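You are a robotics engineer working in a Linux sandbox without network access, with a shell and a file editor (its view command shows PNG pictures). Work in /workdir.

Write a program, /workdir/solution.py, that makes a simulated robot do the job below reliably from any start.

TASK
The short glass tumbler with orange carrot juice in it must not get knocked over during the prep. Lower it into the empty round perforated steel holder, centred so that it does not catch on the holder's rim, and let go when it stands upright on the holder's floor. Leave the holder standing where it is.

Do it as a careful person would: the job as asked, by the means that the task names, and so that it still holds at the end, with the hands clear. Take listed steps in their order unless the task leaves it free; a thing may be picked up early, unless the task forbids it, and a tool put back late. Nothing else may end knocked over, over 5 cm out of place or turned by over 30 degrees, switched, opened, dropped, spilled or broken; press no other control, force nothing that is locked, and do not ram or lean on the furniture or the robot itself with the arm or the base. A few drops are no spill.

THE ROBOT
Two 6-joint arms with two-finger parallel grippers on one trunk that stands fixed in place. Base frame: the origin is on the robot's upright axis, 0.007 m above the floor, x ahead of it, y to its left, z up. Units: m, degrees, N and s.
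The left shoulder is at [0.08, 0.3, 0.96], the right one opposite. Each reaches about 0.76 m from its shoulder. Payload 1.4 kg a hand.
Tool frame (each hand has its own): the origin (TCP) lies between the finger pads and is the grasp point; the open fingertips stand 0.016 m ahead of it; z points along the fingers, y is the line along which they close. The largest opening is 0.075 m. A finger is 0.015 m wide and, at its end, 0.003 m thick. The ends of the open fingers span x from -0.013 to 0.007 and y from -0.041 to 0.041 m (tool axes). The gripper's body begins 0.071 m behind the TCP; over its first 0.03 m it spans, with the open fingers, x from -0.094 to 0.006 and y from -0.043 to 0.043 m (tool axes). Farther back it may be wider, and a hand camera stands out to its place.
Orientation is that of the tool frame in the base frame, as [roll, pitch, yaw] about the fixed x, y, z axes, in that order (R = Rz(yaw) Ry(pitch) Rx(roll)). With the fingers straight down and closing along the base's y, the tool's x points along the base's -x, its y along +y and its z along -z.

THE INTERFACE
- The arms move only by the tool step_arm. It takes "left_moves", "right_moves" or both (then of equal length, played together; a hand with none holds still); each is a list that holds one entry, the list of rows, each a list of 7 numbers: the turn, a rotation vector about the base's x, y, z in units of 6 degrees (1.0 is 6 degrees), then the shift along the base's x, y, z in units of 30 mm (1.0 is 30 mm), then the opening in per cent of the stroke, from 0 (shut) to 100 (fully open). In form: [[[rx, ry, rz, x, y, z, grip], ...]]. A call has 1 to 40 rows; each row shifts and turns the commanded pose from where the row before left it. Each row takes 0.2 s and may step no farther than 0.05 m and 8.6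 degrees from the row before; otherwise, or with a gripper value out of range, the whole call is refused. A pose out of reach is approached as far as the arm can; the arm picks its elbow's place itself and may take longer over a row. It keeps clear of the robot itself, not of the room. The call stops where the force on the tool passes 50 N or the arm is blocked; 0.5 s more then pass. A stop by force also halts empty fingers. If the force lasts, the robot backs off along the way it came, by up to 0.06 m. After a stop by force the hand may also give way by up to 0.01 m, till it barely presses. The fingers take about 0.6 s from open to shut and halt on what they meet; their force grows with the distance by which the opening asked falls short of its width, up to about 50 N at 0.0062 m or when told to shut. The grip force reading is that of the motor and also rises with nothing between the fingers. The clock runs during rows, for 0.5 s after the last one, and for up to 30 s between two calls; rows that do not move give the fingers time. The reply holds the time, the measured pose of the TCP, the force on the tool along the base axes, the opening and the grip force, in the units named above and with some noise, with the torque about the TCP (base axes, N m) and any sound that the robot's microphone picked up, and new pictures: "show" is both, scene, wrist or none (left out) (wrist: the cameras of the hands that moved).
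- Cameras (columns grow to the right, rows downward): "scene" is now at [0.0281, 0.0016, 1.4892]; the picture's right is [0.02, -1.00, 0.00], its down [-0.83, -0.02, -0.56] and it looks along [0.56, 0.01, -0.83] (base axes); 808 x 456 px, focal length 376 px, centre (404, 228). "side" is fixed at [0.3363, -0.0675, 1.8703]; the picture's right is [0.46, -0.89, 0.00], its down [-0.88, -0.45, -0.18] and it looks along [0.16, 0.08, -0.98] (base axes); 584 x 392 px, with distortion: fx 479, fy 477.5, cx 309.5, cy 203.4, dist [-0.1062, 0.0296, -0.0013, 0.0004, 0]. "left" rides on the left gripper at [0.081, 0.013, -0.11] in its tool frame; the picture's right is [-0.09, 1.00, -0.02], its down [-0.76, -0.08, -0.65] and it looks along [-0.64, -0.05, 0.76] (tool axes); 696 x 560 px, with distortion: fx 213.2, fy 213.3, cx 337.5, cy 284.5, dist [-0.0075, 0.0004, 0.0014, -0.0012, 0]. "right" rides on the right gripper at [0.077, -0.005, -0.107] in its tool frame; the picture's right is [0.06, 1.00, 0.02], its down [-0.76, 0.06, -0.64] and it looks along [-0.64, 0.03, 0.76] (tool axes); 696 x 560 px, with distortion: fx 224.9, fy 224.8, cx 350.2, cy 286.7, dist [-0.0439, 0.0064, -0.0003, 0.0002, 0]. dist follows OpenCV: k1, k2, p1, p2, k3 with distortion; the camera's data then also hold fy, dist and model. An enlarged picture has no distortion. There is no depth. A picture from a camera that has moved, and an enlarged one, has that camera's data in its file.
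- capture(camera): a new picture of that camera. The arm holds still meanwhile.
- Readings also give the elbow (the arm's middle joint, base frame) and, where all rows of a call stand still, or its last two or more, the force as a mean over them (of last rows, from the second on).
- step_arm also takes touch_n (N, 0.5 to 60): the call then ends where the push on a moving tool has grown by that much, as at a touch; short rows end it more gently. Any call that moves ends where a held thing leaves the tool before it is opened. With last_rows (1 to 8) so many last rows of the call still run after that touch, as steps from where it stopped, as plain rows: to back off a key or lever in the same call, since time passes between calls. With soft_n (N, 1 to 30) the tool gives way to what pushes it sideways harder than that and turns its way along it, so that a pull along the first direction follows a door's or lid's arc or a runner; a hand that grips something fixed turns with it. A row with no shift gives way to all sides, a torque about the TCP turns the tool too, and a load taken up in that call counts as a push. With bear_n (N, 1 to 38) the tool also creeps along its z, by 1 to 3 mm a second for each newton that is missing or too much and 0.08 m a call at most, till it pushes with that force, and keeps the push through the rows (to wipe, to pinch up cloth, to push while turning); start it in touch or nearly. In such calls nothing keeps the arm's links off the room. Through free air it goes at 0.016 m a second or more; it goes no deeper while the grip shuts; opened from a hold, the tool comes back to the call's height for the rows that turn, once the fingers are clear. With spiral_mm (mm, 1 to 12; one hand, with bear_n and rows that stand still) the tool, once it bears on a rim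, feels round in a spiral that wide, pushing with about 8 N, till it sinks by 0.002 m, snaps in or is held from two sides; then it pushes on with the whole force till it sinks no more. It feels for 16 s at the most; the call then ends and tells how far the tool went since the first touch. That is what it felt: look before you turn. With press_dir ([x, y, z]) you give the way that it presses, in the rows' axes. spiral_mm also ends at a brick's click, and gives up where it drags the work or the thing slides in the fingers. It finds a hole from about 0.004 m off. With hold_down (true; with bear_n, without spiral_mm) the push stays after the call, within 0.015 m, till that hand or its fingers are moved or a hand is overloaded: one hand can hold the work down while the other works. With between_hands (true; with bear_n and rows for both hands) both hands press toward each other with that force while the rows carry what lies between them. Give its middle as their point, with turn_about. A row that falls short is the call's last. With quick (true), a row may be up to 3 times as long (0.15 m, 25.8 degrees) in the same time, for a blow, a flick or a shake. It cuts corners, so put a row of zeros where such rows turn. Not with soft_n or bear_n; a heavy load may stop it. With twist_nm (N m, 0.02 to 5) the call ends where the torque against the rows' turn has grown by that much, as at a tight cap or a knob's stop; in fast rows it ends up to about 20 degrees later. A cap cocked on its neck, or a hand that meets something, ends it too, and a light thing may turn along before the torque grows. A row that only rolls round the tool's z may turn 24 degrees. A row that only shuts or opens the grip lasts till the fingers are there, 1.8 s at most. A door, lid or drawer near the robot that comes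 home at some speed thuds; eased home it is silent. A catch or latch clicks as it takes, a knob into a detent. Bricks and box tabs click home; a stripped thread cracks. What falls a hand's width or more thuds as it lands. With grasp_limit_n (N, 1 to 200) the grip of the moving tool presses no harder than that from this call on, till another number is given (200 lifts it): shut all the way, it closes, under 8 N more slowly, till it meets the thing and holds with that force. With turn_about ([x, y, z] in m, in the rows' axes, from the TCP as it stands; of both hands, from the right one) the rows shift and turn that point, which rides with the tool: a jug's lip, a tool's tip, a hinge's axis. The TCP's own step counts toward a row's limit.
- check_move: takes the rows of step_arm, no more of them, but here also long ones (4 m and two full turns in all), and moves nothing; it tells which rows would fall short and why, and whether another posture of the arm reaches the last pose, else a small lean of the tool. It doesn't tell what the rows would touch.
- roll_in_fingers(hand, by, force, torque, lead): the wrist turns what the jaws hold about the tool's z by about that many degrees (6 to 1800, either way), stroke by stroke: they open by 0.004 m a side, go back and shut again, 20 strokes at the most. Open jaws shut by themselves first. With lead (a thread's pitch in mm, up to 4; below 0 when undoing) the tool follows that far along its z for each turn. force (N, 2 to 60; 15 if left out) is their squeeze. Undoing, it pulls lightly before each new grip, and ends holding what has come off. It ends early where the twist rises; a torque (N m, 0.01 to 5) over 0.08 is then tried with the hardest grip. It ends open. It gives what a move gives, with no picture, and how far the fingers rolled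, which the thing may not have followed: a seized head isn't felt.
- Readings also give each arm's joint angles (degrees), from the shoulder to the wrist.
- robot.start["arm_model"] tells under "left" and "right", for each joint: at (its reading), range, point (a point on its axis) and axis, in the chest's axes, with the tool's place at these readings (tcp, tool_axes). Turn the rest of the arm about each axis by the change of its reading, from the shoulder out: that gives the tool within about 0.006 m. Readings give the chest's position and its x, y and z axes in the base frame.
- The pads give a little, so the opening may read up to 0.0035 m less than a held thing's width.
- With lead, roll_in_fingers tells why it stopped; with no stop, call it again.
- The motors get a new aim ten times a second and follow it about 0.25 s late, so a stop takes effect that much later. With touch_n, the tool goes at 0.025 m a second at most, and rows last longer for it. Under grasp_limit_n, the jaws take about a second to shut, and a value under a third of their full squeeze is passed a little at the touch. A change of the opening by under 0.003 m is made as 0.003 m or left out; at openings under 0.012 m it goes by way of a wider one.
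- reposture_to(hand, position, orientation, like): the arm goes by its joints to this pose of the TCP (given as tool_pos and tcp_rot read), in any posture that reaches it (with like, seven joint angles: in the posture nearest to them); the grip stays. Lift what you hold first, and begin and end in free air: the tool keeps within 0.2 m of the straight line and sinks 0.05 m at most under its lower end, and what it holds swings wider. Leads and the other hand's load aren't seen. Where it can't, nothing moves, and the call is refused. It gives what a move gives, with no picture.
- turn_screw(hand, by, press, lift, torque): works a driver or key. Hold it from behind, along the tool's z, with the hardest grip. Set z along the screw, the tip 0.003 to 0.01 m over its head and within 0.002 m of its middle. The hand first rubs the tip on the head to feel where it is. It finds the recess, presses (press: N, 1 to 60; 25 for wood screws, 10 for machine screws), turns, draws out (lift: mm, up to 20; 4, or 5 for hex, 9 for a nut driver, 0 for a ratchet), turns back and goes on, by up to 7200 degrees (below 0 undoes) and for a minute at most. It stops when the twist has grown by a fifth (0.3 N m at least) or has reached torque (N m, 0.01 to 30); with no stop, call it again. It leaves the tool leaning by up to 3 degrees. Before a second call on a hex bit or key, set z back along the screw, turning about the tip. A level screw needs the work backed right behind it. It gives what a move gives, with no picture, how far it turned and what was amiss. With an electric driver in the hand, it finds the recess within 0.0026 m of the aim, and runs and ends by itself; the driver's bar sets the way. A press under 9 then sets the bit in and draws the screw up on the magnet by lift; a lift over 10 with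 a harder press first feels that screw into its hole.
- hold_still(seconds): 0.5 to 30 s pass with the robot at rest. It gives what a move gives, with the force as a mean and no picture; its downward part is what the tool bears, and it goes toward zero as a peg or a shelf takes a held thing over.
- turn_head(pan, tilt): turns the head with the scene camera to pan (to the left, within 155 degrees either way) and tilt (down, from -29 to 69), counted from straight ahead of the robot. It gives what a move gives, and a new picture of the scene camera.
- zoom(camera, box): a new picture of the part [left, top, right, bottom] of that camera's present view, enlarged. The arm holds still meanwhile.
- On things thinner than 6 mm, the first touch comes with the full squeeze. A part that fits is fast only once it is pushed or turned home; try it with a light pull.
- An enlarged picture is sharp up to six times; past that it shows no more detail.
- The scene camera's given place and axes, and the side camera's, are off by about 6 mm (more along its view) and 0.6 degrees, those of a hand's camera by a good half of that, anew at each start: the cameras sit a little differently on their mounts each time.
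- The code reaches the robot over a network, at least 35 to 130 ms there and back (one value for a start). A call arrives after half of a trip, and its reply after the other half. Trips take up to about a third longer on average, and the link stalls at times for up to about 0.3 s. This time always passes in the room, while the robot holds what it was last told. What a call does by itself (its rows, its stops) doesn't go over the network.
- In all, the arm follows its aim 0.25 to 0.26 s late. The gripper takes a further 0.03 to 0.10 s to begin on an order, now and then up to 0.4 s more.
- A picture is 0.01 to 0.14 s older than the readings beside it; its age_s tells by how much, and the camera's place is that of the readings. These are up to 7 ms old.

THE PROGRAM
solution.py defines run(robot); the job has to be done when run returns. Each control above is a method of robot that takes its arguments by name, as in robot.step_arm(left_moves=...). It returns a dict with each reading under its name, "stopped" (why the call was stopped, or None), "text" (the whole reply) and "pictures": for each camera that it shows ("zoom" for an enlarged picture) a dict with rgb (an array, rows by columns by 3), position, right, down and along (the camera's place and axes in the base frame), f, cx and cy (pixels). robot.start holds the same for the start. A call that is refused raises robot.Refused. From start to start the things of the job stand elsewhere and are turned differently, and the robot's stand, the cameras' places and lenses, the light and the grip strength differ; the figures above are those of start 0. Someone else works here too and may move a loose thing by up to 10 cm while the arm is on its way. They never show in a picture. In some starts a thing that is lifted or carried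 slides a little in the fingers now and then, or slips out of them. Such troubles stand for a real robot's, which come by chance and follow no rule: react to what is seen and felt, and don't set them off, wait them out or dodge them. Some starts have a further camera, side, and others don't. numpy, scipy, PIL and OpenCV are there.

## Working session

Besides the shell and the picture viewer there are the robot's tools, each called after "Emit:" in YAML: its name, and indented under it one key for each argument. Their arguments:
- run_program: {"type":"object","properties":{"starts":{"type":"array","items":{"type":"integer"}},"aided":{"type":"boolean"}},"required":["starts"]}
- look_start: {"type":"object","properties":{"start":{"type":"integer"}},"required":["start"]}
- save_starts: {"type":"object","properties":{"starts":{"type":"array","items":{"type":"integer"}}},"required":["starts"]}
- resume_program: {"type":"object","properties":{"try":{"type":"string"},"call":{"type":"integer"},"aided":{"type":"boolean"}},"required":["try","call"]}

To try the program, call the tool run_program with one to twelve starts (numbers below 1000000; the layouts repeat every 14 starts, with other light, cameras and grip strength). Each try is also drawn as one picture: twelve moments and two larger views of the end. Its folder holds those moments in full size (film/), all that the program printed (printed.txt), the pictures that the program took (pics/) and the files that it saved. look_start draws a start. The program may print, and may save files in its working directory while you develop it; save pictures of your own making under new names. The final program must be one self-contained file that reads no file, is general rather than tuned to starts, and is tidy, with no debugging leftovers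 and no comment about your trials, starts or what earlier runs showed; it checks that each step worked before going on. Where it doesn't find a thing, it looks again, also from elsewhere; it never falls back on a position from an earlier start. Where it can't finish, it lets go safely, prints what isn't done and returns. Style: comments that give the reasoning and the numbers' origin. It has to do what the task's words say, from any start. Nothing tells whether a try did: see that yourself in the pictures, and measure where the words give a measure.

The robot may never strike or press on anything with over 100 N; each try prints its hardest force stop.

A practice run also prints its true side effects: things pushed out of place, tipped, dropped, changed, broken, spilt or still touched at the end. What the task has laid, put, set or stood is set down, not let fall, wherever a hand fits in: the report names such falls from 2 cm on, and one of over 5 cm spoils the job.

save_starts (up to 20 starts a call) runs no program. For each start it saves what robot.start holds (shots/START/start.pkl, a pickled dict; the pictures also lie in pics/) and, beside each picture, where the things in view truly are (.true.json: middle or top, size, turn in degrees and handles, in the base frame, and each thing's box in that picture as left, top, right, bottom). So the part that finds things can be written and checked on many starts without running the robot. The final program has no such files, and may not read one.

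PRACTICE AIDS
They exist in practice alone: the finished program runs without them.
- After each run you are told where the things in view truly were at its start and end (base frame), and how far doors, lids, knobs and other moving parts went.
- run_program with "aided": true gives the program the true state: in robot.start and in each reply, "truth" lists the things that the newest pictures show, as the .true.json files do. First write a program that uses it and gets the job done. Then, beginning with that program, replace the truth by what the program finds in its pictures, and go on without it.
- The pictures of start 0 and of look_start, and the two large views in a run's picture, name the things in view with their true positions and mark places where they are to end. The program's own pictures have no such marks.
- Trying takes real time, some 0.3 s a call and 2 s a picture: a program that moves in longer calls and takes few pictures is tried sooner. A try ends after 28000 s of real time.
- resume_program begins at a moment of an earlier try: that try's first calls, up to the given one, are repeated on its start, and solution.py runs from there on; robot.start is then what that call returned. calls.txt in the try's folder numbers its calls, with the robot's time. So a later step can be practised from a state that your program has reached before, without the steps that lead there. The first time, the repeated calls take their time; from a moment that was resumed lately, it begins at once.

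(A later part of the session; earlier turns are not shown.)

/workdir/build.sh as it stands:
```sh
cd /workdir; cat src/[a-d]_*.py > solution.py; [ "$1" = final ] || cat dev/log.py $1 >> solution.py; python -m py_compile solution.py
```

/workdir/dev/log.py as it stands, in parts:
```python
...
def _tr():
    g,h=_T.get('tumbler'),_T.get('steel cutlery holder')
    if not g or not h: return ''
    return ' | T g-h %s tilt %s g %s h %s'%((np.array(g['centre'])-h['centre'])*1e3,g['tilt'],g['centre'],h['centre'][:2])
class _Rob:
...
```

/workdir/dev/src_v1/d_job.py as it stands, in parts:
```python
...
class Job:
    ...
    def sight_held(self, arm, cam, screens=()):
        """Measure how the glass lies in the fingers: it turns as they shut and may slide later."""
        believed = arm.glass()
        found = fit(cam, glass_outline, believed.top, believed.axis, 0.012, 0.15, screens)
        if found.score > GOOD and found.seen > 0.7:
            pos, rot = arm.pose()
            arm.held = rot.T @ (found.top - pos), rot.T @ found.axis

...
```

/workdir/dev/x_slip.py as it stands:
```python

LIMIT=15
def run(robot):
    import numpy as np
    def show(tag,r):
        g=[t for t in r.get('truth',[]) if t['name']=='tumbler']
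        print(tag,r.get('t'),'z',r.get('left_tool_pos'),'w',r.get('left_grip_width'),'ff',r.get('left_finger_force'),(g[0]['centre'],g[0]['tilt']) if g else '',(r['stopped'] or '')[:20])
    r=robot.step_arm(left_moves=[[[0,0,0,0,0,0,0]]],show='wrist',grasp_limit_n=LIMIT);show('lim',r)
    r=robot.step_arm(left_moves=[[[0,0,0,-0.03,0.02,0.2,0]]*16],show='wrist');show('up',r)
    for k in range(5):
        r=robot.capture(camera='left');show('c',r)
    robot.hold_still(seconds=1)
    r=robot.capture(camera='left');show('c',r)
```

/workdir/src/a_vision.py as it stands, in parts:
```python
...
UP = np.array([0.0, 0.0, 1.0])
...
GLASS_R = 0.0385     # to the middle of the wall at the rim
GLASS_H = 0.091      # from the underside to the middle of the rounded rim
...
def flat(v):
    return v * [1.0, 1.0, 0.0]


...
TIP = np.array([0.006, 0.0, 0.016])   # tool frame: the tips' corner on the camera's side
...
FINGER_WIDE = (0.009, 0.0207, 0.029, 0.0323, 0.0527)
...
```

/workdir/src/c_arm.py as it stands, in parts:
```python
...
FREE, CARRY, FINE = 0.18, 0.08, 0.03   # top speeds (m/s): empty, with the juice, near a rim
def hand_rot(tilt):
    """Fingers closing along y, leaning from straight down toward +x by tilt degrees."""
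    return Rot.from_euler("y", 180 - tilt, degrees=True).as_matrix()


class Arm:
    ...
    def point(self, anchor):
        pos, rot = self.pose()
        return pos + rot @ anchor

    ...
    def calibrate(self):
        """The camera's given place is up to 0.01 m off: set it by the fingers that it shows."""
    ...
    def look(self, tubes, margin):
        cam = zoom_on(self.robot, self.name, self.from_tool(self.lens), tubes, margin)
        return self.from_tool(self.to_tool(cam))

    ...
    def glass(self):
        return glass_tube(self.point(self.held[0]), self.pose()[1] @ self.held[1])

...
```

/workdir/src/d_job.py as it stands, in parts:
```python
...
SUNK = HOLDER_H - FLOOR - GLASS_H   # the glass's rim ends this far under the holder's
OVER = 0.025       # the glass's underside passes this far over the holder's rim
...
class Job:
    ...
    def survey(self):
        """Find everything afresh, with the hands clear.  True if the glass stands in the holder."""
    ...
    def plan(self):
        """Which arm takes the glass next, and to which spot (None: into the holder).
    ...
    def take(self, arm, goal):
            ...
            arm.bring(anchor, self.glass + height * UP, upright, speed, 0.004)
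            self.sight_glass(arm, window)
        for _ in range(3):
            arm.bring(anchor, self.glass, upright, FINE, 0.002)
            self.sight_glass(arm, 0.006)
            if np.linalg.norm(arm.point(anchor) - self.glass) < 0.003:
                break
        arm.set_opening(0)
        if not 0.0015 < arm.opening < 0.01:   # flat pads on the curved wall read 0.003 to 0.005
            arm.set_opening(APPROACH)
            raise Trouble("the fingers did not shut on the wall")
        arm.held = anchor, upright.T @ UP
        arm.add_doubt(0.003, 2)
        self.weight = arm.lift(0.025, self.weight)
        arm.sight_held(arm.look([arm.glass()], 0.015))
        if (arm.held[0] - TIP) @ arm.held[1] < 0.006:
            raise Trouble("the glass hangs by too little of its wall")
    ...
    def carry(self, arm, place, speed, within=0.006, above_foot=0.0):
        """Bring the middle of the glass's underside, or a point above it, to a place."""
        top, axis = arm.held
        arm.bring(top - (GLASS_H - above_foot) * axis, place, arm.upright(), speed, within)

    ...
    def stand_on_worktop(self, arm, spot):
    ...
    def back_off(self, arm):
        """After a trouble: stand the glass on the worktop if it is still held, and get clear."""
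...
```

Emit:
resume_program:
  try: "014_start11"
  call: 25
  aided: true

```text
start 11: the program ran to its end; ended at 43 s after 9 calls; force stops 0; side effects: glass is still touched; picture: runs/018_start11/film.png
truly, at the start (base frame, m): tumbler middle [0.468, -0.1, 0.958], turned 36.0 degrees; cutlery holder top [0.452, 0.144, 0.915], turned 143.0 degrees; deli tub lid middle [0.45, 0.341, 1.004], turned 125.0 degrees; small deli tub middle [0.45, 0.341, 0.959], turned 125.0 degrees; tea towel middle [0.461, 0.607, 0.915], its own corners [[0.364, 0.43, 0.913], [0.369, 0.432, 0.915], [0.367, 0.438, 0.916], [0.367, 0.443, 0.919]], 26% lying open; cotton candy middle [0.568, -0.266, 1.004], turned -145.0 degrees; second prep counter cupboard door middle [0.444, -0.302, 0.518], turned to 0.0 degrees (shut 0.0, open 94.0); steel cutlery holder middle [0.452, 0.144, 0.965], turned 143.0 degrees; pulp cup middle [0.66, -0.092, 0.966], turned -113.0 degrees; spinach leaf middle [0.723, -0.404, 0.994], turned -107.0 degrees
truly, at the end (base frame, m): tumbler middle [0.466, -0.092, 1.004], turned 33.0 degrees; cutlery holder top [0.452, 0.144, 0.915], turned 143.0 degrees; pulp cup middle [0.66, -0.092, 0.966], turned -113.0 degrees; cotton candy middle [0.568, -0.266, 1.004], turned -145.0 degrees; steel cutlery holder middle [0.452, 0.144, 0.965], turned 143.0 degrees; apple piece middle [0.751, -0.189, 1.0], turned -93.0 degrees; apple piece middle [0.779, -0.15, 1.0], turned -56.0 degrees; kale sprig middle [0.767, -0.265, 0.987], turned -72.0 degrees; apple piece middle [0.784, -0.245, 0.965], turned 5.0 degrees; apple piece middle [0.823, -0.179, 0.992], turned -90.0 degrees; apple piece middle [0.808, -0.227, 0.984], turned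 -110.0 degrees; kale sprig middle [0.773, -0.293, 0.965], turned -139.0 degrees; spinach leaf middle [0.732, -0.349, 0.992], turned -125.0 degrees; carrot chunk middle [0.767, -0.328, 0.989], turned -100.0 degrees; carrot chunk middle [0.741, -0.351, 0.979], turned -105.0 degrees; kale sprig middle [0.819, -0.27, 0.984], turned -101.0 degrees
truly, parts that move: second prep counter cupboard door turns from 0 (shut) to 94 (open) degrees: 0 at the start, 0 to 0 on the way, 0 at the end
lim 40.0 z [0.4907, -0.0643, 1.0284] w 0.0052 ff 19.6 ([0.467, -0.093, 0.981], 3) 
up 41.3 z [0.488, -0.0631, 1.05] w 0.0052 ff 19.6 ([0.466, -0.092, 1.004], 3) 
c None z None w None ff None ([0.466, -0.092, 1.004], 3) 
c None z None w None ff None ([0.466, -0.092, 1.004], 3) 
c None z None w None ff None ([0.466, -0.092, 1.004], 3) 
c None z None w None ff None ([0.466, -0.092, 1.004], 3) 
c None z None w None ff None ([0.466, -0.092, 1.004], 3) 
c None z None w None ff None ([0.466, -0.092, 1.004], 3)
```

```bash
cd /workdir && sed -i 's/-0.03,0.02,0.2,0\]\]\*16\]/-0.07,0.06,0.2,0]]*10]/' dev/x_slip.py && sed -i "s/show('up',r)/show('up',r);print(r['text'][-150:])/" dev/x_slip.py && sh build.sh dev/x_slip.py
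```

```text
(no output)
```

Emit:
resume_program:
  try: "014_start11"
  call: 25
  aided: true

```text
start 11: the program ran to its end; ended at 44 s after 9 calls; force stops 0; side effects: glass tipped; spilled 79 ml or g; something was spilt; picture: runs/019_start11/film.png
truly, at the start (base frame, m): tumbler middle [0.468, -0.1, 0.958], turned 36.0 degrees; cutlery holder top [0.452, 0.144, 0.915], turned 143.0 degrees; deli tub lid middle [0.45, 0.341, 1.004], turned 125.0 degrees; small deli tub middle [0.45, 0.341, 0.959], turned 125.0 degrees; tea towel middle [0.461, 0.607, 0.915], its own corners [[0.364, 0.43, 0.913], [0.369, 0.432, 0.915], [0.367, 0.438, 0.916], [0.367, 0.443, 0.919]], 26% lying open; cotton candy middle [0.568, -0.266, 1.004], turned -145.0 degrees; second prep counter cupboard door middle [0.444, -0.302, 0.518], turned to 0.0 degrees (shut 0.0, open 94.0); steel cutlery holder middle [0.452, 0.144, 0.965], turned 143.0 degrees; pulp cup middle [0.66, -0.092, 0.966], turned -113.0 degrees; spinach leaf middle [0.723, -0.404, 0.994], turned -107.0 degrees
truly, at the end (base frame, m): tumbler middle [0.536, 0.014, 0.95], turned -25.0 degrees; cutlery holder top [0.452, 0.144, 0.915], turned 143.0 degrees; pulp cup middle [0.66, -0.092, 0.966], turned -113.0 degrees; cotton candy middle [0.568, -0.266, 1.004], turned -145.0 degrees; steel cutlery holder middle [0.452, 0.144, 0.965], turned 143.0 degrees; apple piece middle [0.751, -0.189, 1.0], turned -93.0 degrees; apple piece middle [0.779, -0.15, 1.0], turned -56.0 degrees; kale sprig middle [0.767, -0.265, 0.987], turned -72.0 degrees; apple piece middle [0.784, -0.245, 0.965], turned 5.0 degrees; apple piece middle [0.823, -0.179, 0.992], turned -90.0 degrees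; apple piece middle [0.808, -0.227, 0.984], turned -110.0 degrees; kale sprig middle [0.773, -0.293, 0.965], turned -139.0 degrees; spinach leaf middle [0.732, -0.349, 0.992], turned -125.0 degrees; carrot chunk middle [0.767, -0.328, 0.989], turned -100.0 degrees; carrot chunk middle [0.741, -0.351, 0.979], turned -105.0 degrees; deli tub lid middle [0.45, 0.341, 1.004], turned 125.0 degrees
truly, parts that move: second prep counter cupboard door turns from 0 (shut) to 94 (open) degrees: 0 at the start, 0 to 0 on the way, 0 at the end
lim 39.9 z [0.4907, -0.0643, 1.0284] w 0.0052 ff 19.6 ([0.467, -0.093, 0.981], 3) 
up 42.5 z [0.4823, -0.058, 1.0888] w 0.0 ff 44.5 ([0.536, 0.014, 0.95], 87) stopped in row 7 (le
], [0.0, 0.0, 1.0]]
head pan, tilt: [0.1, 48.0]
stopped in row 7 (left hand): the held thing left the tool; the commanded pose is now the measured one
c None z None w None ff None ([0.536, 0.014, 0.95], 87) 
c None z None w None ff None ([0.536, 0.014, 0.95], 87) 
c None z None w None ff None ([0.536, 0.014, 0.95], 87) 
c None z None w None ff None ([0.536, 0.014, 0.95], 87) 
c None z None w None ff None ([0.536, 0.014, 0.95], 87) 
c None z None w None ff None ([0.536, 0.014, 0.95], 87)
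```

```bash
cd /workdir && sed -n 1,45p src/a_vision.py; for d in 013_start23 014_start23; do echo == $d; grep -E '^mv . [LT]|## take|## back|## plan' runs/$d/log.txt | cut -c1-150 | head -32; done
```

```text
"""Lower the tumbler of carrot juice into the perforated steel holder.

The tumbler (0.08 m) is wider than the hand opens (0.075 m) and ends up below the holder's rim,
so it is pinched by its wall, one finger inside, just under its own rim.  The arm's readings are
off by millimetres and degrees, so every fine move is steered by outlines fitted to the pictures.
"""
from collections import namedtuple

import cv2
import numpy as np
from scipy import ndimage as ndi
from scipy.spatial.transform import Rotation as Rot

UP = np.array([0.0, 0.0, 1.0])

# Measures of the two things (m).  A thing's place is always the centre of its rim.
GLASS_R = 0.0385     # to the middle of the wall at the rim
GLASS_H = 0.091      # from the underside to the middle of the rounded rim
HOLDER_R = 0.0544    # to the middle of the rim
HOLDER_H = 0.105
FLOOR = 0.003        # thickness of the holder's floor
WORKTOP = 0.91       # usual worktop height: the search begins there, the fits tell the real one


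class Trouble(Exception):
    """A step did not work; the text says what was seen or felt."""


# ---------------------------------------------------------------- geometry

def unit(v):
    return v / np.linalg.norm(v, axis=-1, keepdims=True)


def flat(v):
    return v * [1.0, 1.0, 0.0]


def turn(rotvec):
    return Rot.from_rotvec(rotvec).as_matrix()


def righting(axis):
    """The least rotation that stands this axis upright."""
    return Rot.align_vectors([UP], [axis])[0].as_matrix()
== 013_start23
## plan right [ 618.   -24.  1013.8] glass [ 634.3 -106.1 1013.8] holder [ 619.6  108.4 1025.7]   | T g-h [  19. -216.   -7.] tilt 0 g [0.628, -0.109,
mv r T0.30 [ 646 -141 1038] tilt 50 miss [-2.  -1.3 -7.2] w 5.4 t 45
## take shift [ 1.4  6.1 23.1] skew [-3.2 -4.9] depth 20.3 lat 37.4 est g-h [  15.8 -217.6   14.8] tilt 5.0   | T g-h [  25. -217.    8.] tilt 3 g [0.
mv r L0.41 [ 642 -149 1046] tilt 50 miss [-0.7  0.1 -7.1] w 5.4 t 46
mv r L0.41 [ 642 -149 1046] tilt 50 miss [-1.4  0.2 -0.5] w 5.4 t 48
mv r L0.41 [ 636 -104 1046] tilt 50 miss [-0.4 -1.3  2.9] w 5.1 t 50
mv r L0.41 [ 629  -60 1046] tilt 52 miss [-0.5  0.7 -1.1] w 5.1 t 51
mv r L0.41 [ 631  -59 1023] tilt 50 miss [ 0.9 -1.   4.1] w 5.1 t 53
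mv r L0.41 [ 627  -59 1016] tilt 48 miss [ 0.1  0.2 -1.1] w 5.1 t 55
mv r T0.41 [ 631  -58 1008] tilt 48 miss [1.7 0.4 3.3] w 5.1 t 56
mv r T0.00 [ 631  -58 1008] tilt 48 miss [-0.  -0.2  2.3] w 5.1 t 58
mv r T0.00 [ 631  -58 1007] tilt 48 miss [ 0.5 -0.   4.3] w 5.1 t 59
mv r T0.00 [ 631  -58 1011] tilt 49 miss [-2.  -1.4  0.1] w 5.1 t 60
mv r T0.00 [ 631  -56 1011] tilt 49 miss [ 1.  -0.9  0.1] w 20.2 t 62
## plan left None glass [ 621.3  -21.9 1013.7] holder [ 620.1  108.8 1025.4]   | T g-h [   5. -131.   -7.] tilt 0 g [0.614, -0.024, 0.955] h [0.609, 0
mv l T0.41 [ 597  -52 1040] tilt 55 miss [ 0.4  0.4 -2.7] w 4.8 t 98
## take shift [ 3.4 -0.7 12.1] skew [-0.7 -0.2] depth 12.9 lat 36.5 est g-h [  -0.6 -132.2   16.9] tilt 1.5   | T g-h [   3. -133.   14.] tilt 2 g [0.
mv l L0.44 [ 590  -49 1089] tilt 60 miss [ 6.7 -1.  38.2] w 0.0 t 100
## back_off shift [ 3.4 -0.7 12.1] skew [-0.7 -0.2]   | T g-h [ -14. -199.   -7.] tilt 0 g [0.595, -0.092, 0.955] h [0.609, 0.107]
## plan left None glass [ 603.7  -89.3 1011.9] holder [ 620.7  108.8 1024.9]   | T g-h [ -14. -199.   -7.] tilt 0 g [0.595, -0.092, 0.955] h [0.609, 0
mv l T0.44 [ 621  -56 1041] tilt 61 miss [-0.9 -0.1  4.7] w 5.1 t 137
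## take shift [ 6.2  2.8 12.5] skew [-2.4 -0.9] depth 11.4 lat -37.0 est g-h [ -14.4 -199.1   25.3] tilt 2.9   | T g-h [ -11. -201.   21.] tilt 3 g [0
mv l L0.39 [ 615  -51 1093] tilt 66 miss [-3.3  1.7  5.8] w 5.1 t 139
mv l L0.39 [ 608  -47 1140] tilt 71 miss [ 0.8 -0.8 -7.5] w 5.1 t 140
mv l L0.39 [ 608  -47 1140] tilt 71 miss [-1.2  0.9  7.2] w 5.1 t 142
mv l L0.39 [ 608  -47 1140] tilt 71 miss [-0.6  0.2 -1.6] w 5.1 t 143
mv l L0.39 [ 615   16 1141] tilt 66 miss [ 1.8 -0.9 -0.4] w 5.1 t 145
mv l L0.39 [ 621   80 1142] tilt 62 miss [ 0.4  0.8 -3.7] w 5.1 t 147
mv l L0.39 [ 626  146 1143] tilt 59 miss [-1.5  0.9  3.5] w 5.1 t 149
mv l L0.39 [ 634  143 1129] tilt 53 miss [ 1.9 -1.2 -7.7] w 5.1 t 152
mv l L0.39 [ 634  143 1129] tilt 53 miss [-1.  -0.4  5. ] w 5.1 t 153
mv l L0.39 [ 634  143 1129] tilt 53 miss [-1.2 -0.2  2.7] w 5.1 t 154
== 014_start23
## plan right [ 618.   -24.  1012.5] glass [ 636.2 -106.2 1012.5] holder [ 618.8  108.3 1026.5]   | T g-h [  19. -216.   -7.] tilt 0 g [0.628, -0.109,
mv r T0.30 [ 646 -141 1030] tilt 50 miss [-2.6 -0.4 -5.3] w 6.4 t 49
## take shift [ 3.7  7.2 21. ] skew [-3.4 -4.2] depth 22.7 lat 35.2 est g-h [  16.2 -216.6   12.8] tilt 1.2   | T g-h [  20. -218.   10.] tilt 1 g [0.
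mv r L0.38 [ 643 -143 1045] tilt 49 miss [-1.3 -0.2 -0.5] w 6.4 t 52
mv r L0.38 [ 635 -101 1044] tilt 50 miss [-1.2 -2.3  0. ] w 5.8 t 53
mv r L0.38 [ 629  -58 1045] tilt 51 miss [ 0.8 -1.   2.8] w 5.8 t 55
mv r L0.38 [ 631  -56 1020] tilt 49 miss [ 0.4  1.7 -4.8] w 5.8 t 56
mv r L0.38 [ 629  -59 1011] tilt 49 miss [ 0.4 -0.  -5.7] w 5.8 t 58
mv r T0.38 [ 629  -59 1003] tilt 49 miss [0.4 1.5 2. ] w 5.8 t 60
mv r T0.00 [ 629  -59 1003] tilt 49 miss [-0.5 -2.4  0.9] w 5.8 t 61
mv r T0.00 [ 629  -59 1000] tilt 49 miss [-0.9 -0.3  3.8] w 5.8 t 62
mv r T0.00 [ 628  -59 1004] tilt 49 miss [-0.5 -0.8  0. ] w 5.8 t 64
mv r T0.00 [ 628  -57 1004] tilt 49 miss [ 1.  -0.9 -0.2] w 19.8 t 65
## plan left None glass [ 615.5  -23.4 1012. ] holder [ 619.4  108.6 1026. ]   | T g-h [  -3. -132.   -7.] tilt 0 g [0.606, -0.025, 0.955] h [0.609, 0
mv l T0.38 [ 591  -53 1036] tilt 53 miss [-0.8  0.3 -2.5] w 5.4 t 106
## take shift [ 3.8 -1.2 10.1] skew [-0.5  0.2] depth 15.9 lat 36.3 est g-h [  -8.6 -133.6   14.6] tilt 1.8   | T g-h [  -5. -133.   14.] tilt 2 g [0.
mv l L0.41 [ 582  -51 1086] tilt 58 miss [-0.7 -0.3  0.4] w 5.4 t 109
mv l L0.41 [ 575  -46 1139] tilt 63 miss [-0.4  2.7  2.6] w 5.4 t 112
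mv l L0.41 [ 586   17 1141] tilt 60 miss [ 1.  -2.1 -6.4] w 5.4 t 114
mv l L0.41 [ 598   78 1140] tilt 57 miss [-1.4  1.   0.7] w 5.4 t 116
mv l L0.41 [ 601   76 1121] tilt 54 miss [-0.7  0.3  2.5] w 5.4 t 119
mv l L0.41 [ 604   75 1090] tilt 53 miss [ 0.3 -1.9 -4.4] w 5.4 t 122
mv l L0.41 [ 604   75 1090] tilt 53 miss [ 0.1  0.7 -0.9] w 5.4 t 123
mv l L0.41 [ 609   79 1065] tilt 53 miss [ 0.3 -1.3 -1.6] w 5.4 t 126
mv l L0.41 [ 613   82 1043] tilt 53 miss [-0.2  0.1  1.5] w 5.4 t 129
mv l L0.41 [ 612   82 1027] tilt 53 miss [-0.9 -0.3  0.8] w 5.4 t 131
mv l L0.41 [ 613   82 1017] tilt 53 miss [-0.6 -1.3  4.4] w 5.4 t 132
mv l L0.41 [ 613   82 1017] tilt 53 miss [-0.  -0.7  1.1] w 5.4 t 134
mv l T0.41 [ 613   82 1011] tilt 53 miss [-0.6 -1.3  3. ] w 5.4 t 136
mv l T0.00 [ 613   82 1011] tilt 53 miss [-0.  -2.2  1.9] w 5.4 t 137
mv l T0.00 [ 613   82 1009] tilt 53 miss [-0.  -2.1  4.2] w 5.4 t 138
mv l T0.00 [ 613   80 1013] tilt 54 miss [-0.5 -1.   0.5] w 5.4 t 140
```

```bash
cd /workdir && grep -n -A12 '^TIP\|^FINGER' src/a_vision.py | head -50; cat > dev/x_slip.py <<'EOF'

DZ=-0.018
def run(robot):
    import numpy as np
    def show(tag,r):
        g=[t for t in r.get('truth',[]) if t['name']=='tumbler']
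        print(tag,r.get('t'),'z',r.get('left_tool_pos'),'w',r.get('left_grip_width'),'ff',r.get('left_finger_force'),(g[0]['centre'],g[0]['tilt']) if g else '',(r['stopped'] or '')[:20])
    f=-DZ*0.42/0.03/3
    r=robot.step_arm(left_moves=[[[0,0,0,0.75*f,-0.66*f,DZ/0.03/3,40]]*3],show='wrist');show('dz',r)
    r=robot.step_arm(left_moves=[[[0,0,0,0,0,0,0]]*3],show='wrist');show('shut',r)
    r=robot.step_arm(left_moves=[[[0,0,0,-0.03,0.03,0.2,0]]*5],show='wrist');show('up',r)
    r=robot.step_arm(left_moves=[[[0,0,0,-0.07,0.06,0.2,0]]*12],show='wrist');show('up',r)
    robot.hold_still(seconds=1)
    r=robot.capture(camera='left');show('c',r)
EOF
sh build.sh dev/x_slip.py
```

```text
131:TIP = np.array([0.006, 0.0, 0.016])   # tool frame: the tips' corner on the camera's side
132:FINGER_ALONG = (0.0, 0.012, 0.024, 0.030, 0.060)
133:FINGER_THICK = (0.0025, 0.0047, 0.0067, 0.0083, 0.0211)
134:FINGER_WIDE = (0.009, 0.0207, 0.029, 0.0323, 0.0527)
135-
136-
137-def finger_outline(eye, tcp, rot, opening):
138-    """Of each open finger, the near edge of its back and the far edge of its gripping face."""
139-    s = np.linspace(0.001, FINGER_ALONG[-1], 60)
140-    thick, wide = np.interp(s, FINGER_ALONG, FINGER_THICK), np.interp(s, FINGER_ALONG, FINGER_WIDE)
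141-    parts = []
142-    for sign in (1, -1):
143-        for x, y in ((0 * s, thick), (-wide, 0 * s)):
144-            points = tcp + (TIP + np.c_[x, sign * (opening / 2 + y), -s]) @ rot.T
145-            normals = unit(np.cross(points - eye, np.gradient(points, axis=0)))
146-            parts.append((points, normals, "plain"))
```

Emit:
resume_program:
  try: "014_start11"
  call: 22
  aided: true

```text
start 11: the program ran to its end; ended at 43 s after 6 calls; force stops 0; side effects: spilled 10 ml or g; something was spilt; picture: runs/020_start11/film.png
truly, at the start (base frame, m): tumbler middle [0.468, -0.1, 0.958], turned 36.0 degrees; cutlery holder top [0.452, 0.144, 0.915], turned 143.0 degrees; deli tub lid middle [0.45, 0.341, 1.004], turned 125.0 degrees; small deli tub middle [0.45, 0.341, 0.959], turned 125.0 degrees; tea towel middle [0.461, 0.607, 0.915], its own corners [[0.364, 0.43, 0.913], [0.369, 0.432, 0.915], [0.367, 0.438, 0.916], [0.367, 0.443, 0.919]], 26% lying open; cotton candy middle [0.568, -0.266, 1.004], turned -145.0 degrees; second prep counter cupboard door middle [0.444, -0.302, 0.518], turned to 0.0 degrees (shut 0.0, open 94.0); steel cutlery holder middle [0.452, 0.144, 0.965], turned 143.0 degrees; pulp cup middle [0.66, -0.092, 0.966], turned -113.0 degrees; spinach leaf middle [0.723, -0.404, 0.994], turned -107.0 degrees
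truly, at the end (base frame, m): tumbler middle [0.481, -0.057, 0.958], turned 42.0 degrees; cutlery holder top [0.452, 0.144, 0.915], turned 143.0 degrees; pulp cup middle [0.66, -0.092, 0.966], turned -113.0 degrees; steel cutlery holder middle [0.452, 0.144, 0.965], turned 143.0 degrees; cotton candy middle [0.568, -0.266, 1.004], turned -145.0 degrees; apple piece middle [0.751, -0.189, 1.0], turned -93.0 degrees; apple piece middle [0.779, -0.15, 1.0], turned -56.0 degrees; kale sprig middle [0.767, -0.265, 0.987], turned -72.0 degrees; apple piece middle [0.784, -0.245, 0.965], turned 5.0 degrees; apple piece middle [0.823, -0.179, 0.992], turned -90.0 degrees; apple piece middle [0.808, -0.227, 0.984], turned -110.0 degrees; deli tub lid middle [0.45, 0.341, 1.004], turned 125.0 degrees; kale sprig middle [0.773, -0.293, 0.965], turned -139.0 degrees; spinach leaf middle [0.732, -0.349, 0.992], turned -125.0 degrees; small deli tub middle [0.45, 0.341, 0.959], turned 125.0 degrees; carrot chunk middle [0.767, -0.328, 0.989], turned -100.0 degrees
truly, parts that move: second prep counter cupboard door turns from 0 (shut) to 94 (open) degrees: 0 at the start, 0 to 0 on the way, 0 at the end
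dz 35.3 z [0.4984, -0.0699, 0.9993] w 0.0304 ff 0.1 ([0.468, -0.1, 0.958], 0) 
shut 36.7 z [0.498, -0.0733, 1.0017] w 0.0055 ff 58.0 ([0.473, -0.103, 0.96], 2) 
up 38.3 z [0.4869, -0.0611, 1.009] w 0.0055 ff 57.8 ([0.46, -0.088, 0.965], 4) 
up 41.1 z [0.4759, -0.0502, 1.0698] w 0.0 ff 40.6 ([0.481, -0.057, 0.958], 0) stopped in row 10 (l
c None z None w None ff None ([0.481, -0.057, 0.958], 0)
```

```bash
cd /workdir && cat > dev/x_deep.py <<'EOF'

def pinch_anchor(side, tilt, into_holder):
    cos, tan = np.cos(np.radians(tilt)), np.tan(np.radians(tilt))
    depth = 0.036
    past = (depth * tan - FINGER_WIDE[0] * cos) / 2
    return TIP + hand_rot(tilt).T @ [-past, -side * GLASS_R, depth]
def run(robot):
    robot=_Rob(robot)
    j=Job(robot)
    for a in j.arms: a.calibrate()
    j.survey();arm,spot=j.plan()
    try:
        j.take(arm,j.holder-SUNK*UP if spot is None else spot);print('took',(arm.held[0]-TIP)@arm.held[1],arm.opening,_tr())
        foot = arm.point(arm.held[0] - GLASS_H * arm.held[1])
        j.carry(arm,flat(foot)+(j.holder[2]+OVER)*UP,FINE)
    except Trouble as e: print(e)
    robot.hold_still(seconds=1);robot.capture(camera=arm.name);print(arm.opening,_tr())
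EOF
sh build.sh dev/x_deep.py
```

```text
(no output)
```

Emit:
run_program:
  starts: [1,11,30]
  aided: true

```text
start 1: the program ran to its end; ended at 49 s after 28 calls; force stops 0; side effects: glass is still touched; picture: runs/021_start1/film.png
truly, at the start (base frame, m): tumbler middle [0.477, -0.093, 0.948], turned -172.0 degrees; cutlery holder top [0.459, 0.089, 0.904], turned 42.0 degrees; measuring jug middle [0.486, -0.366, 0.974], turned 18.0 degrees; steel cutlery holder middle [0.459, 0.089, 0.955], turned 42.0 degrees; tea towel middle [0.502, 0.544, 0.904], its own corners [[0.383, 0.38, 0.903], [0.388, 0.382, 0.904], [0.387, 0.388, 0.906], [0.387, 0.393, 0.908]], 26% lying open; tongs middle [0.657, 0.186, 0.917], turned -86.0 degrees; spinach leaf middle [0.633, -0.493, 0.984], turned -115.0 degrees; kale sprig middle [0.641, -0.515, 0.968], turned -80.0 degrees; spinach leaf middle [0.649, -0.439, 0.981], turned -132.0 degrees; carrot chunk middle [0.658, -0.443, 0.968], turned -112.0 degrees; kale sprig middle [0.677, -0.51, 0.993], turned 172.0 degrees; kale sprig middle [0.67, -0.482, 0.945], turned 63.0 degrees
truly, at the end (base frame, m): tumbler middle [0.485, -0.095, 1.079], turned -179.0 degrees; cutlery holder top [0.459, 0.089, 0.904], turned 42.0 degrees; apple piece middle [0.688, -0.282, 0.99], turned -101.0 degrees; steel cutlery holder middle [0.459, 0.089, 0.955], turned 42.0 degrees; measuring jug middle [0.486, -0.366, 0.974], turned 18.0 degrees; apple piece middle [0.72, -0.247, 0.99], turned -64.0 degrees; apple piece middle [0.707, -0.255, 0.943], turned 124.0 degrees; apple piece middle [0.713, -0.306, 0.975], turned -142.0 degrees; kale sprig middle [0.695, -0.36, 0.976], turned -79.0 degrees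; apple piece middle [0.759, -0.281, 0.982], turned -97.0 degrees; tea towel middle [0.502, 0.544, 0.904], its own corners [[0.383, 0.38, 0.903], [0.388, 0.382, 0.904], [0.387, 0.388, 0.906], [0.387, 0.393, 0.908]], 26% lying open; apple piece middle [0.74, -0.326, 0.974], turned -115.0 degrees; apple piece middle [0.714, -0.343, 0.954], turned -2.0 degrees; kale sprig middle [0.697, -0.388, 0.954], turned -146.0 degrees; spinach leaf middle [0.649, -0.439, 0.981], turned -132.0 degrees; kale sprig middle [0.746, -0.371, 0.973], turned -115.0 degrees
took 0.03501655966096203 0.0067  | T g-h [  25. -187.   14.] tilt 2 g [0.484, -0.098, 0.969] h [0.459, 0.089]
0.0067  | T g-h [  26. -184.  124.] tilt 1 g [0.485, -0.095, 1.079] h [0.459, 0.089]

start 11: the program ran to its end; ended at 47 s after 28 calls; force stops 0; side effects: glass is still touched; picture: runs/021_start11/film.png
truly, at the start (base frame, m): tumbler middle [0.468, -0.1, 0.958], turned 36.0 degrees; cutlery holder top [0.452, 0.144, 0.915], turned 143.0 degrees; deli tub lid middle [0.45, 0.341, 1.004], turned 125.0 degrees; small deli tub middle [0.45, 0.341, 0.959], turned 125.0 degrees; tea towel middle [0.461, 0.607, 0.915], its own corners [[0.364, 0.43, 0.913], [0.369, 0.432, 0.915], [0.367, 0.438, 0.916], [0.367, 0.443, 0.919]], 26% lying open; cotton candy middle [0.568, -0.266, 1.004], turned -145.0 degrees; second prep counter cupboard door middle [0.444, -0.302, 0.518], turned to 0.0 degrees (shut 0.0, open 94.0); steel cutlery holder middle [0.452, 0.144, 0.965], turned 143.0 degrees; pulp cup middle [0.66, -0.092, 0.966], turned -113.0 degrees; spinach leaf middle [0.723, -0.404, 0.994], turned -107.0 degrees
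truly, at the end (base frame, m): tumbler middle [0.465, -0.088, 1.091], turned 39.0 degrees; cutlery holder top [0.452, 0.144, 0.915], turned 143.0 degrees; pulp cup middle [0.66, -0.092, 0.966], turned -113.0 degrees; cotton candy middle [0.568, -0.266, 1.004], turned -145.0 degrees; steel cutlery holder middle [0.452, 0.144, 0.965], turned 143.0 degrees; apple piece middle [0.751, -0.189, 1.0], turned -93.0 degrees; apple piece middle [0.779, -0.15, 1.0], turned -56.0 degrees; kale sprig middle [0.767, -0.265, 0.987], turned -72.0 degrees; apple piece middle [0.823, -0.179, 0.992], turned -90.0 degrees; apple piece middle [0.784, -0.245, 0.965], turned 5.0 degrees; apple piece middle [0.808, -0.227, 0.984], turned -110.0 degrees; kale sprig middle [0.773, -0.293, 0.965], turned -139.0 degrees; spinach leaf middle [0.732, -0.349, 0.992], turned -125.0 degrees; carrot chunk middle [0.767, -0.328, 0.989], turned -100.0 degrees; carrot chunk middle [0.741, -0.351, 0.979], turned -105.0 degrees; deli tub lid middle [0.45, 0.341, 1.004], turned 125.0 degrees
truly, parts that move: second prep counter cupboard door turns from 0 (shut) to 94 (open) degrees: 0 at the start, 0 to 0 on the way, 0 at the end
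took 0.03555404275823829 0.007  | T g-h [  19. -240.   18.] tilt 3 g [0.471, -0.096, 0.983] h [0.452, 0.144]
0.007  | T g-h [  13. -232.  126.] tilt 11 g [0.465, -0.088, 1.091] h [0.452, 0.144]

start 30: the program ran to its end; ended at 37 s after 26 calls; force stops 0; side effects: the hand isn't clear of glass; picture: runs/021_start30/film.png
truly, at the start (base frame, m): tumbler middle [0.625, -0.076, 0.966], turned -39.0 degrees; cutlery holder top [0.467, 0.044, 0.922], turned 142.0 degrees; water bottle middle [0.498, 0.236, 1.007], turned -149.0 degrees; white bottle cap middle [0.498, 0.236, 1.089], turned -149.0 degrees; steel cutlery holder middle [0.467, 0.044, 0.973], turned 142.0 degrees; deli tub lid middle [0.53, -0.269, 1.012], turned 12.0 degrees; tea towel middle [0.508, 0.572, 0.923], its own corners [[0.382, 0.414, 0.921], [0.387, 0.415, 0.922], [0.386, 0.422, 0.924], [0.387, 0.427, 0.926]], 26% lying open; spinach leaf middle [0.592, -0.47, 1.001], turned -117.0 degrees; small deli tub middle [0.53, -0.269, 0.966], turned 12.0 degrees; kale sprig middle [0.599, -0.492, 0.986], turned -82.0 degrees; spinach leaf middle [0.61, -0.417, 0.999], turned -134.0 degrees; carrot chunk middle [0.619, -0.421, 0.986], turned -115.0 degrees; kale sprig middle [0.635, -0.489, 1.011], turned 169.0 degrees; kale sprig middle [0.629, -0.461, 0.964], turned 60.0 degrees; carrot chunk middle [0.648, -0.402, 0.996], turned -110.0 degrees; tongs middle [0.703, 0.168, 0.935], turned -44.0 degrees
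truly, at the end (base frame, m): tumbler middle [0.632, -0.079, 0.966], turned -47.0 degrees; cutlery holder top [0.467, 0.044, 0.922], turned 142.0 degrees; apple piece middle [0.69, -0.227, 1.009], turned -67.0 degrees; apple piece middle [0.656, -0.261, 1.008], turned -104.0 degrees; apple piece middle [0.728, -0.265, 1.001], turned -100.0 degrees; cooking spray can middle [0.779, 0.009, 1.021], turned -43.0 degrees; deli tub lid middle [0.53, -0.269, 1.012], turned 12.0 degrees; small deli tub middle [0.53, -0.269, 0.966], turned 12.0 degrees; sweet potato middle [0.852, -0.161, 0.996], turned -70.0 degrees; grey spray cap middle [0.779, 0.009, 1.111], turned -43.0 degrees; kale sprig middle [0.654, -0.34, 0.994], turned -77.0 degrees; apple piece middle [0.813, -0.278, 0.991], turned -110.0 degrees; steel cutlery holder middle [0.467, 0.044, 0.973], turned 142.0 degrees; kale sprig middle [0.769, -0.317, 0.989], turned 170.0 degrees; sweet potato middle [0.892, -0.089, 0.997], turned -47.0 degrees; kale sprig middle [0.7, -0.385, 0.986], turned -25.0 degrees
the fingers did not shut on the wall
0.0296  | T g-h [ 165. -123.   -7.] tilt 0 g [0.632, -0.079, 0.966] h [0.467, 0.044]
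```

```bash
cd /workdir && for s in 1 11 30; do echo == $s; tail -n 8 runs/021_start$s/log.txt | cut -c1-200; done; ls runs/021_start11/pics | tail -4
```

```text
== 1
## sight_glass shift [-16.2   4.2  21.3] skew [ 2.  -1.8]   | T g-h [  18. -182.   -7.] tilt 0 g [0.477, -0.093, 0.948] h [0.459, 0.089]
mv r T0.30 [ 483 -127 1016] tilt 38 miss [ -9.5  -5.5 -15.3] w 7.7 t 33
mv r T0.70 [ 483 -127 1016] tilt 38 miss [-4.4 -2.6 -8.2] w 6.7 t 35
mv r T0.91 [ 483 -127 1016] tilt 38 miss [-0.4 -0.3 -1.7] w 6.7 t 37
  f011_sight_held_glass W sc 0.73 seen 1.00 d [ 4.4 -2.6 -1.7] da [-2.2 -0.1] up [-0.2 -0.5]
## take shift [-16.2   4.3  21.3] skew [ 1.6 -1.6] depth 35.0 lat 34.5 est g-h [  26.  -183.    15.9] tilt 1.8   | T g-h [  25. -187.   14.] tilt 2 g [0.484, -0.098, 0.969] h [0.459, 0.089]
mv r L0.95 [ 485 -128 1067] tilt 36 miss [ 0.8 -0.1  2.8] w 6.7 t 41
mv r L0.95 [ 485 -128 1121] tilt 36 miss [-0.5  0.1  1.6] w 6.7 t 47
== 11
mv l - [498 -73 987] tilt 41 miss [-1.7  0.4 -0.5] w 30.4 t 33
  f010_sight_glass_glass W sc 0.70 seen 1.00 d [-0.1  0.2 -0.2] da [-0.3  0.1] 
## sight_glass shift [-1.4 -2.2  0.1] skew [-1.5  1.6]   | T g-h [  16. -244.   -7.] tilt 0 g [0.468, -0.1, 0.958] h [0.452, 0.144]
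mv l T0.30 [ 496  -74 1014] tilt 41 miss [-1.4  0.4 -0.3] w 7.0 t 38
  f011_sight_held_glass W sc 0.67 seen 1.00 d [ 4.9 -1.6 -2.7] da [-1.7 -3.7] up [ 0.1 -0.1]
## take shift [-1.4 -2.2  0.1] skew [-1.6  1.5] depth 35.6 lat -36.6 est g-h [  15.6 -241.9   16.8] tilt 4.1   | T g-h [  19. -240.   18.] tilt 3 g [0.471, -0.096, 0.983] h [0.452, 0.144]
mv l L0.31 [ 494  -66 1064] tilt 45 miss [-0.9 -0.1 -1.1] w 7.0 t 42
mv l L0.31 [ 488  -61 1117] tilt 51 miss [-0.8  1.5  2.5] w 7.0 t 46
== 30
## sight_glass shift [ -9.7 -13.    8.2] skew [-0.4  0.1]   | T g-h [ 158. -120.   -7.] tilt 0 g [0.625, -0.076, 0.966] h [0.467, 0.044]
mv r - [ 638 -120 1026] tilt 49 miss [ 0.4 -0.4 -0.9] w 30.6 t 29
  f009_sight_glass_glass W sc 0.66 seen 1.00 d [ 2.3  0.7 -1. ] da [-0.1 -0. ] 
## sight_glass shift [-11.9 -13.7   9. ] skew [-0.4  0.1]   | T g-h [ 161. -120.   -7.] tilt 0 g [0.628, -0.076, 0.966] h [0.467, 0.044]
mv r - [ 638 -120 1001] tilt 48 miss [-0.5 -1.4  2.3] w 30.6 t 31
mv r - [ 638 -120 1001] tilt 48 miss [-1.8 -0.5 -0.2] w 30.6 t 32
  f010_sight_glass_glass W sc 0.61 seen 1.00 d [-0.  -0.2  0.4] da [ 0.2 -0.2] 
## sight_glass shift [-11.8 -13.6   8.8] skew [-0.5  0. ]   | T g-h [ 161. -120.   -7.] tilt 0 g [0.628, -0.076, 0.966] h [0.467, 0.044]
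029_zoom.json
029_zoom.png
035_left.json
035_left.png
```

```bash
cd /workdir && sed -i 's/if not 0.0015 < arm.opening < 0.01: /if not 0.0015 < arm.opening < 0.014: /' src/d_job.py && cat > dev/x_deep.py <<'EOF'

DEPTH=[0]
def pinch_anchor(side, tilt, into_holder):
    cos, tan = np.cos(np.radians(tilt)), np.tan(np.radians(tilt))
    depth = DEPTH[0]
    past = (depth * tan - FINGER_WIDE[0] * cos) / 2
    return TIP + hand_rot(tilt).T @ [-past, -side * GLASS_R, depth]
def run(robot):
    robot=_Rob(robot)
    j=Job(robot)
    for a in j.arms: a.calibrate()
    j.survey();arm,spot=j.plan()
    for d in (30,30,26,26,22,22,17,17):
        DEPTH[0]=d*1e-3
        try:
            home=j.glass.copy()
            j.take(arm,j.holder-SUNK*UP if spot is None else spot);d0=(arm.held[0]-TIP)@arm.held[1];w0=arm.opening;a0=arm.held[1]
            foot = arm.point(arm.held[0] - GLASS_H * arm.held[1])
            j.carry(arm,flat(foot)+(j.holder[2]+OVER)*UP,FINE)
            arm.sight_held(arm.look([arm.glass()], 0.015))
            print(d,'depth %.1f -> %.1f w %.1f -> %.1f turn %.1f'%(d0*1e3,(arm.held[0]-TIP)@arm.held[1]*1e3,w0*1e3,arm.opening*1e3,np.degrees(np.linalg.norm(a0-arm.held[1]))))
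            j.stand_on_worktop(arm,home)
        except Trouble as e:
            print(d,str(e)[:50],_tr()[:50]);j.back_off(arm)
            try: j.survey()
            except Trouble: return
EOF
sh build.sh dev/x_deep.py
```

```text
(no output)
```

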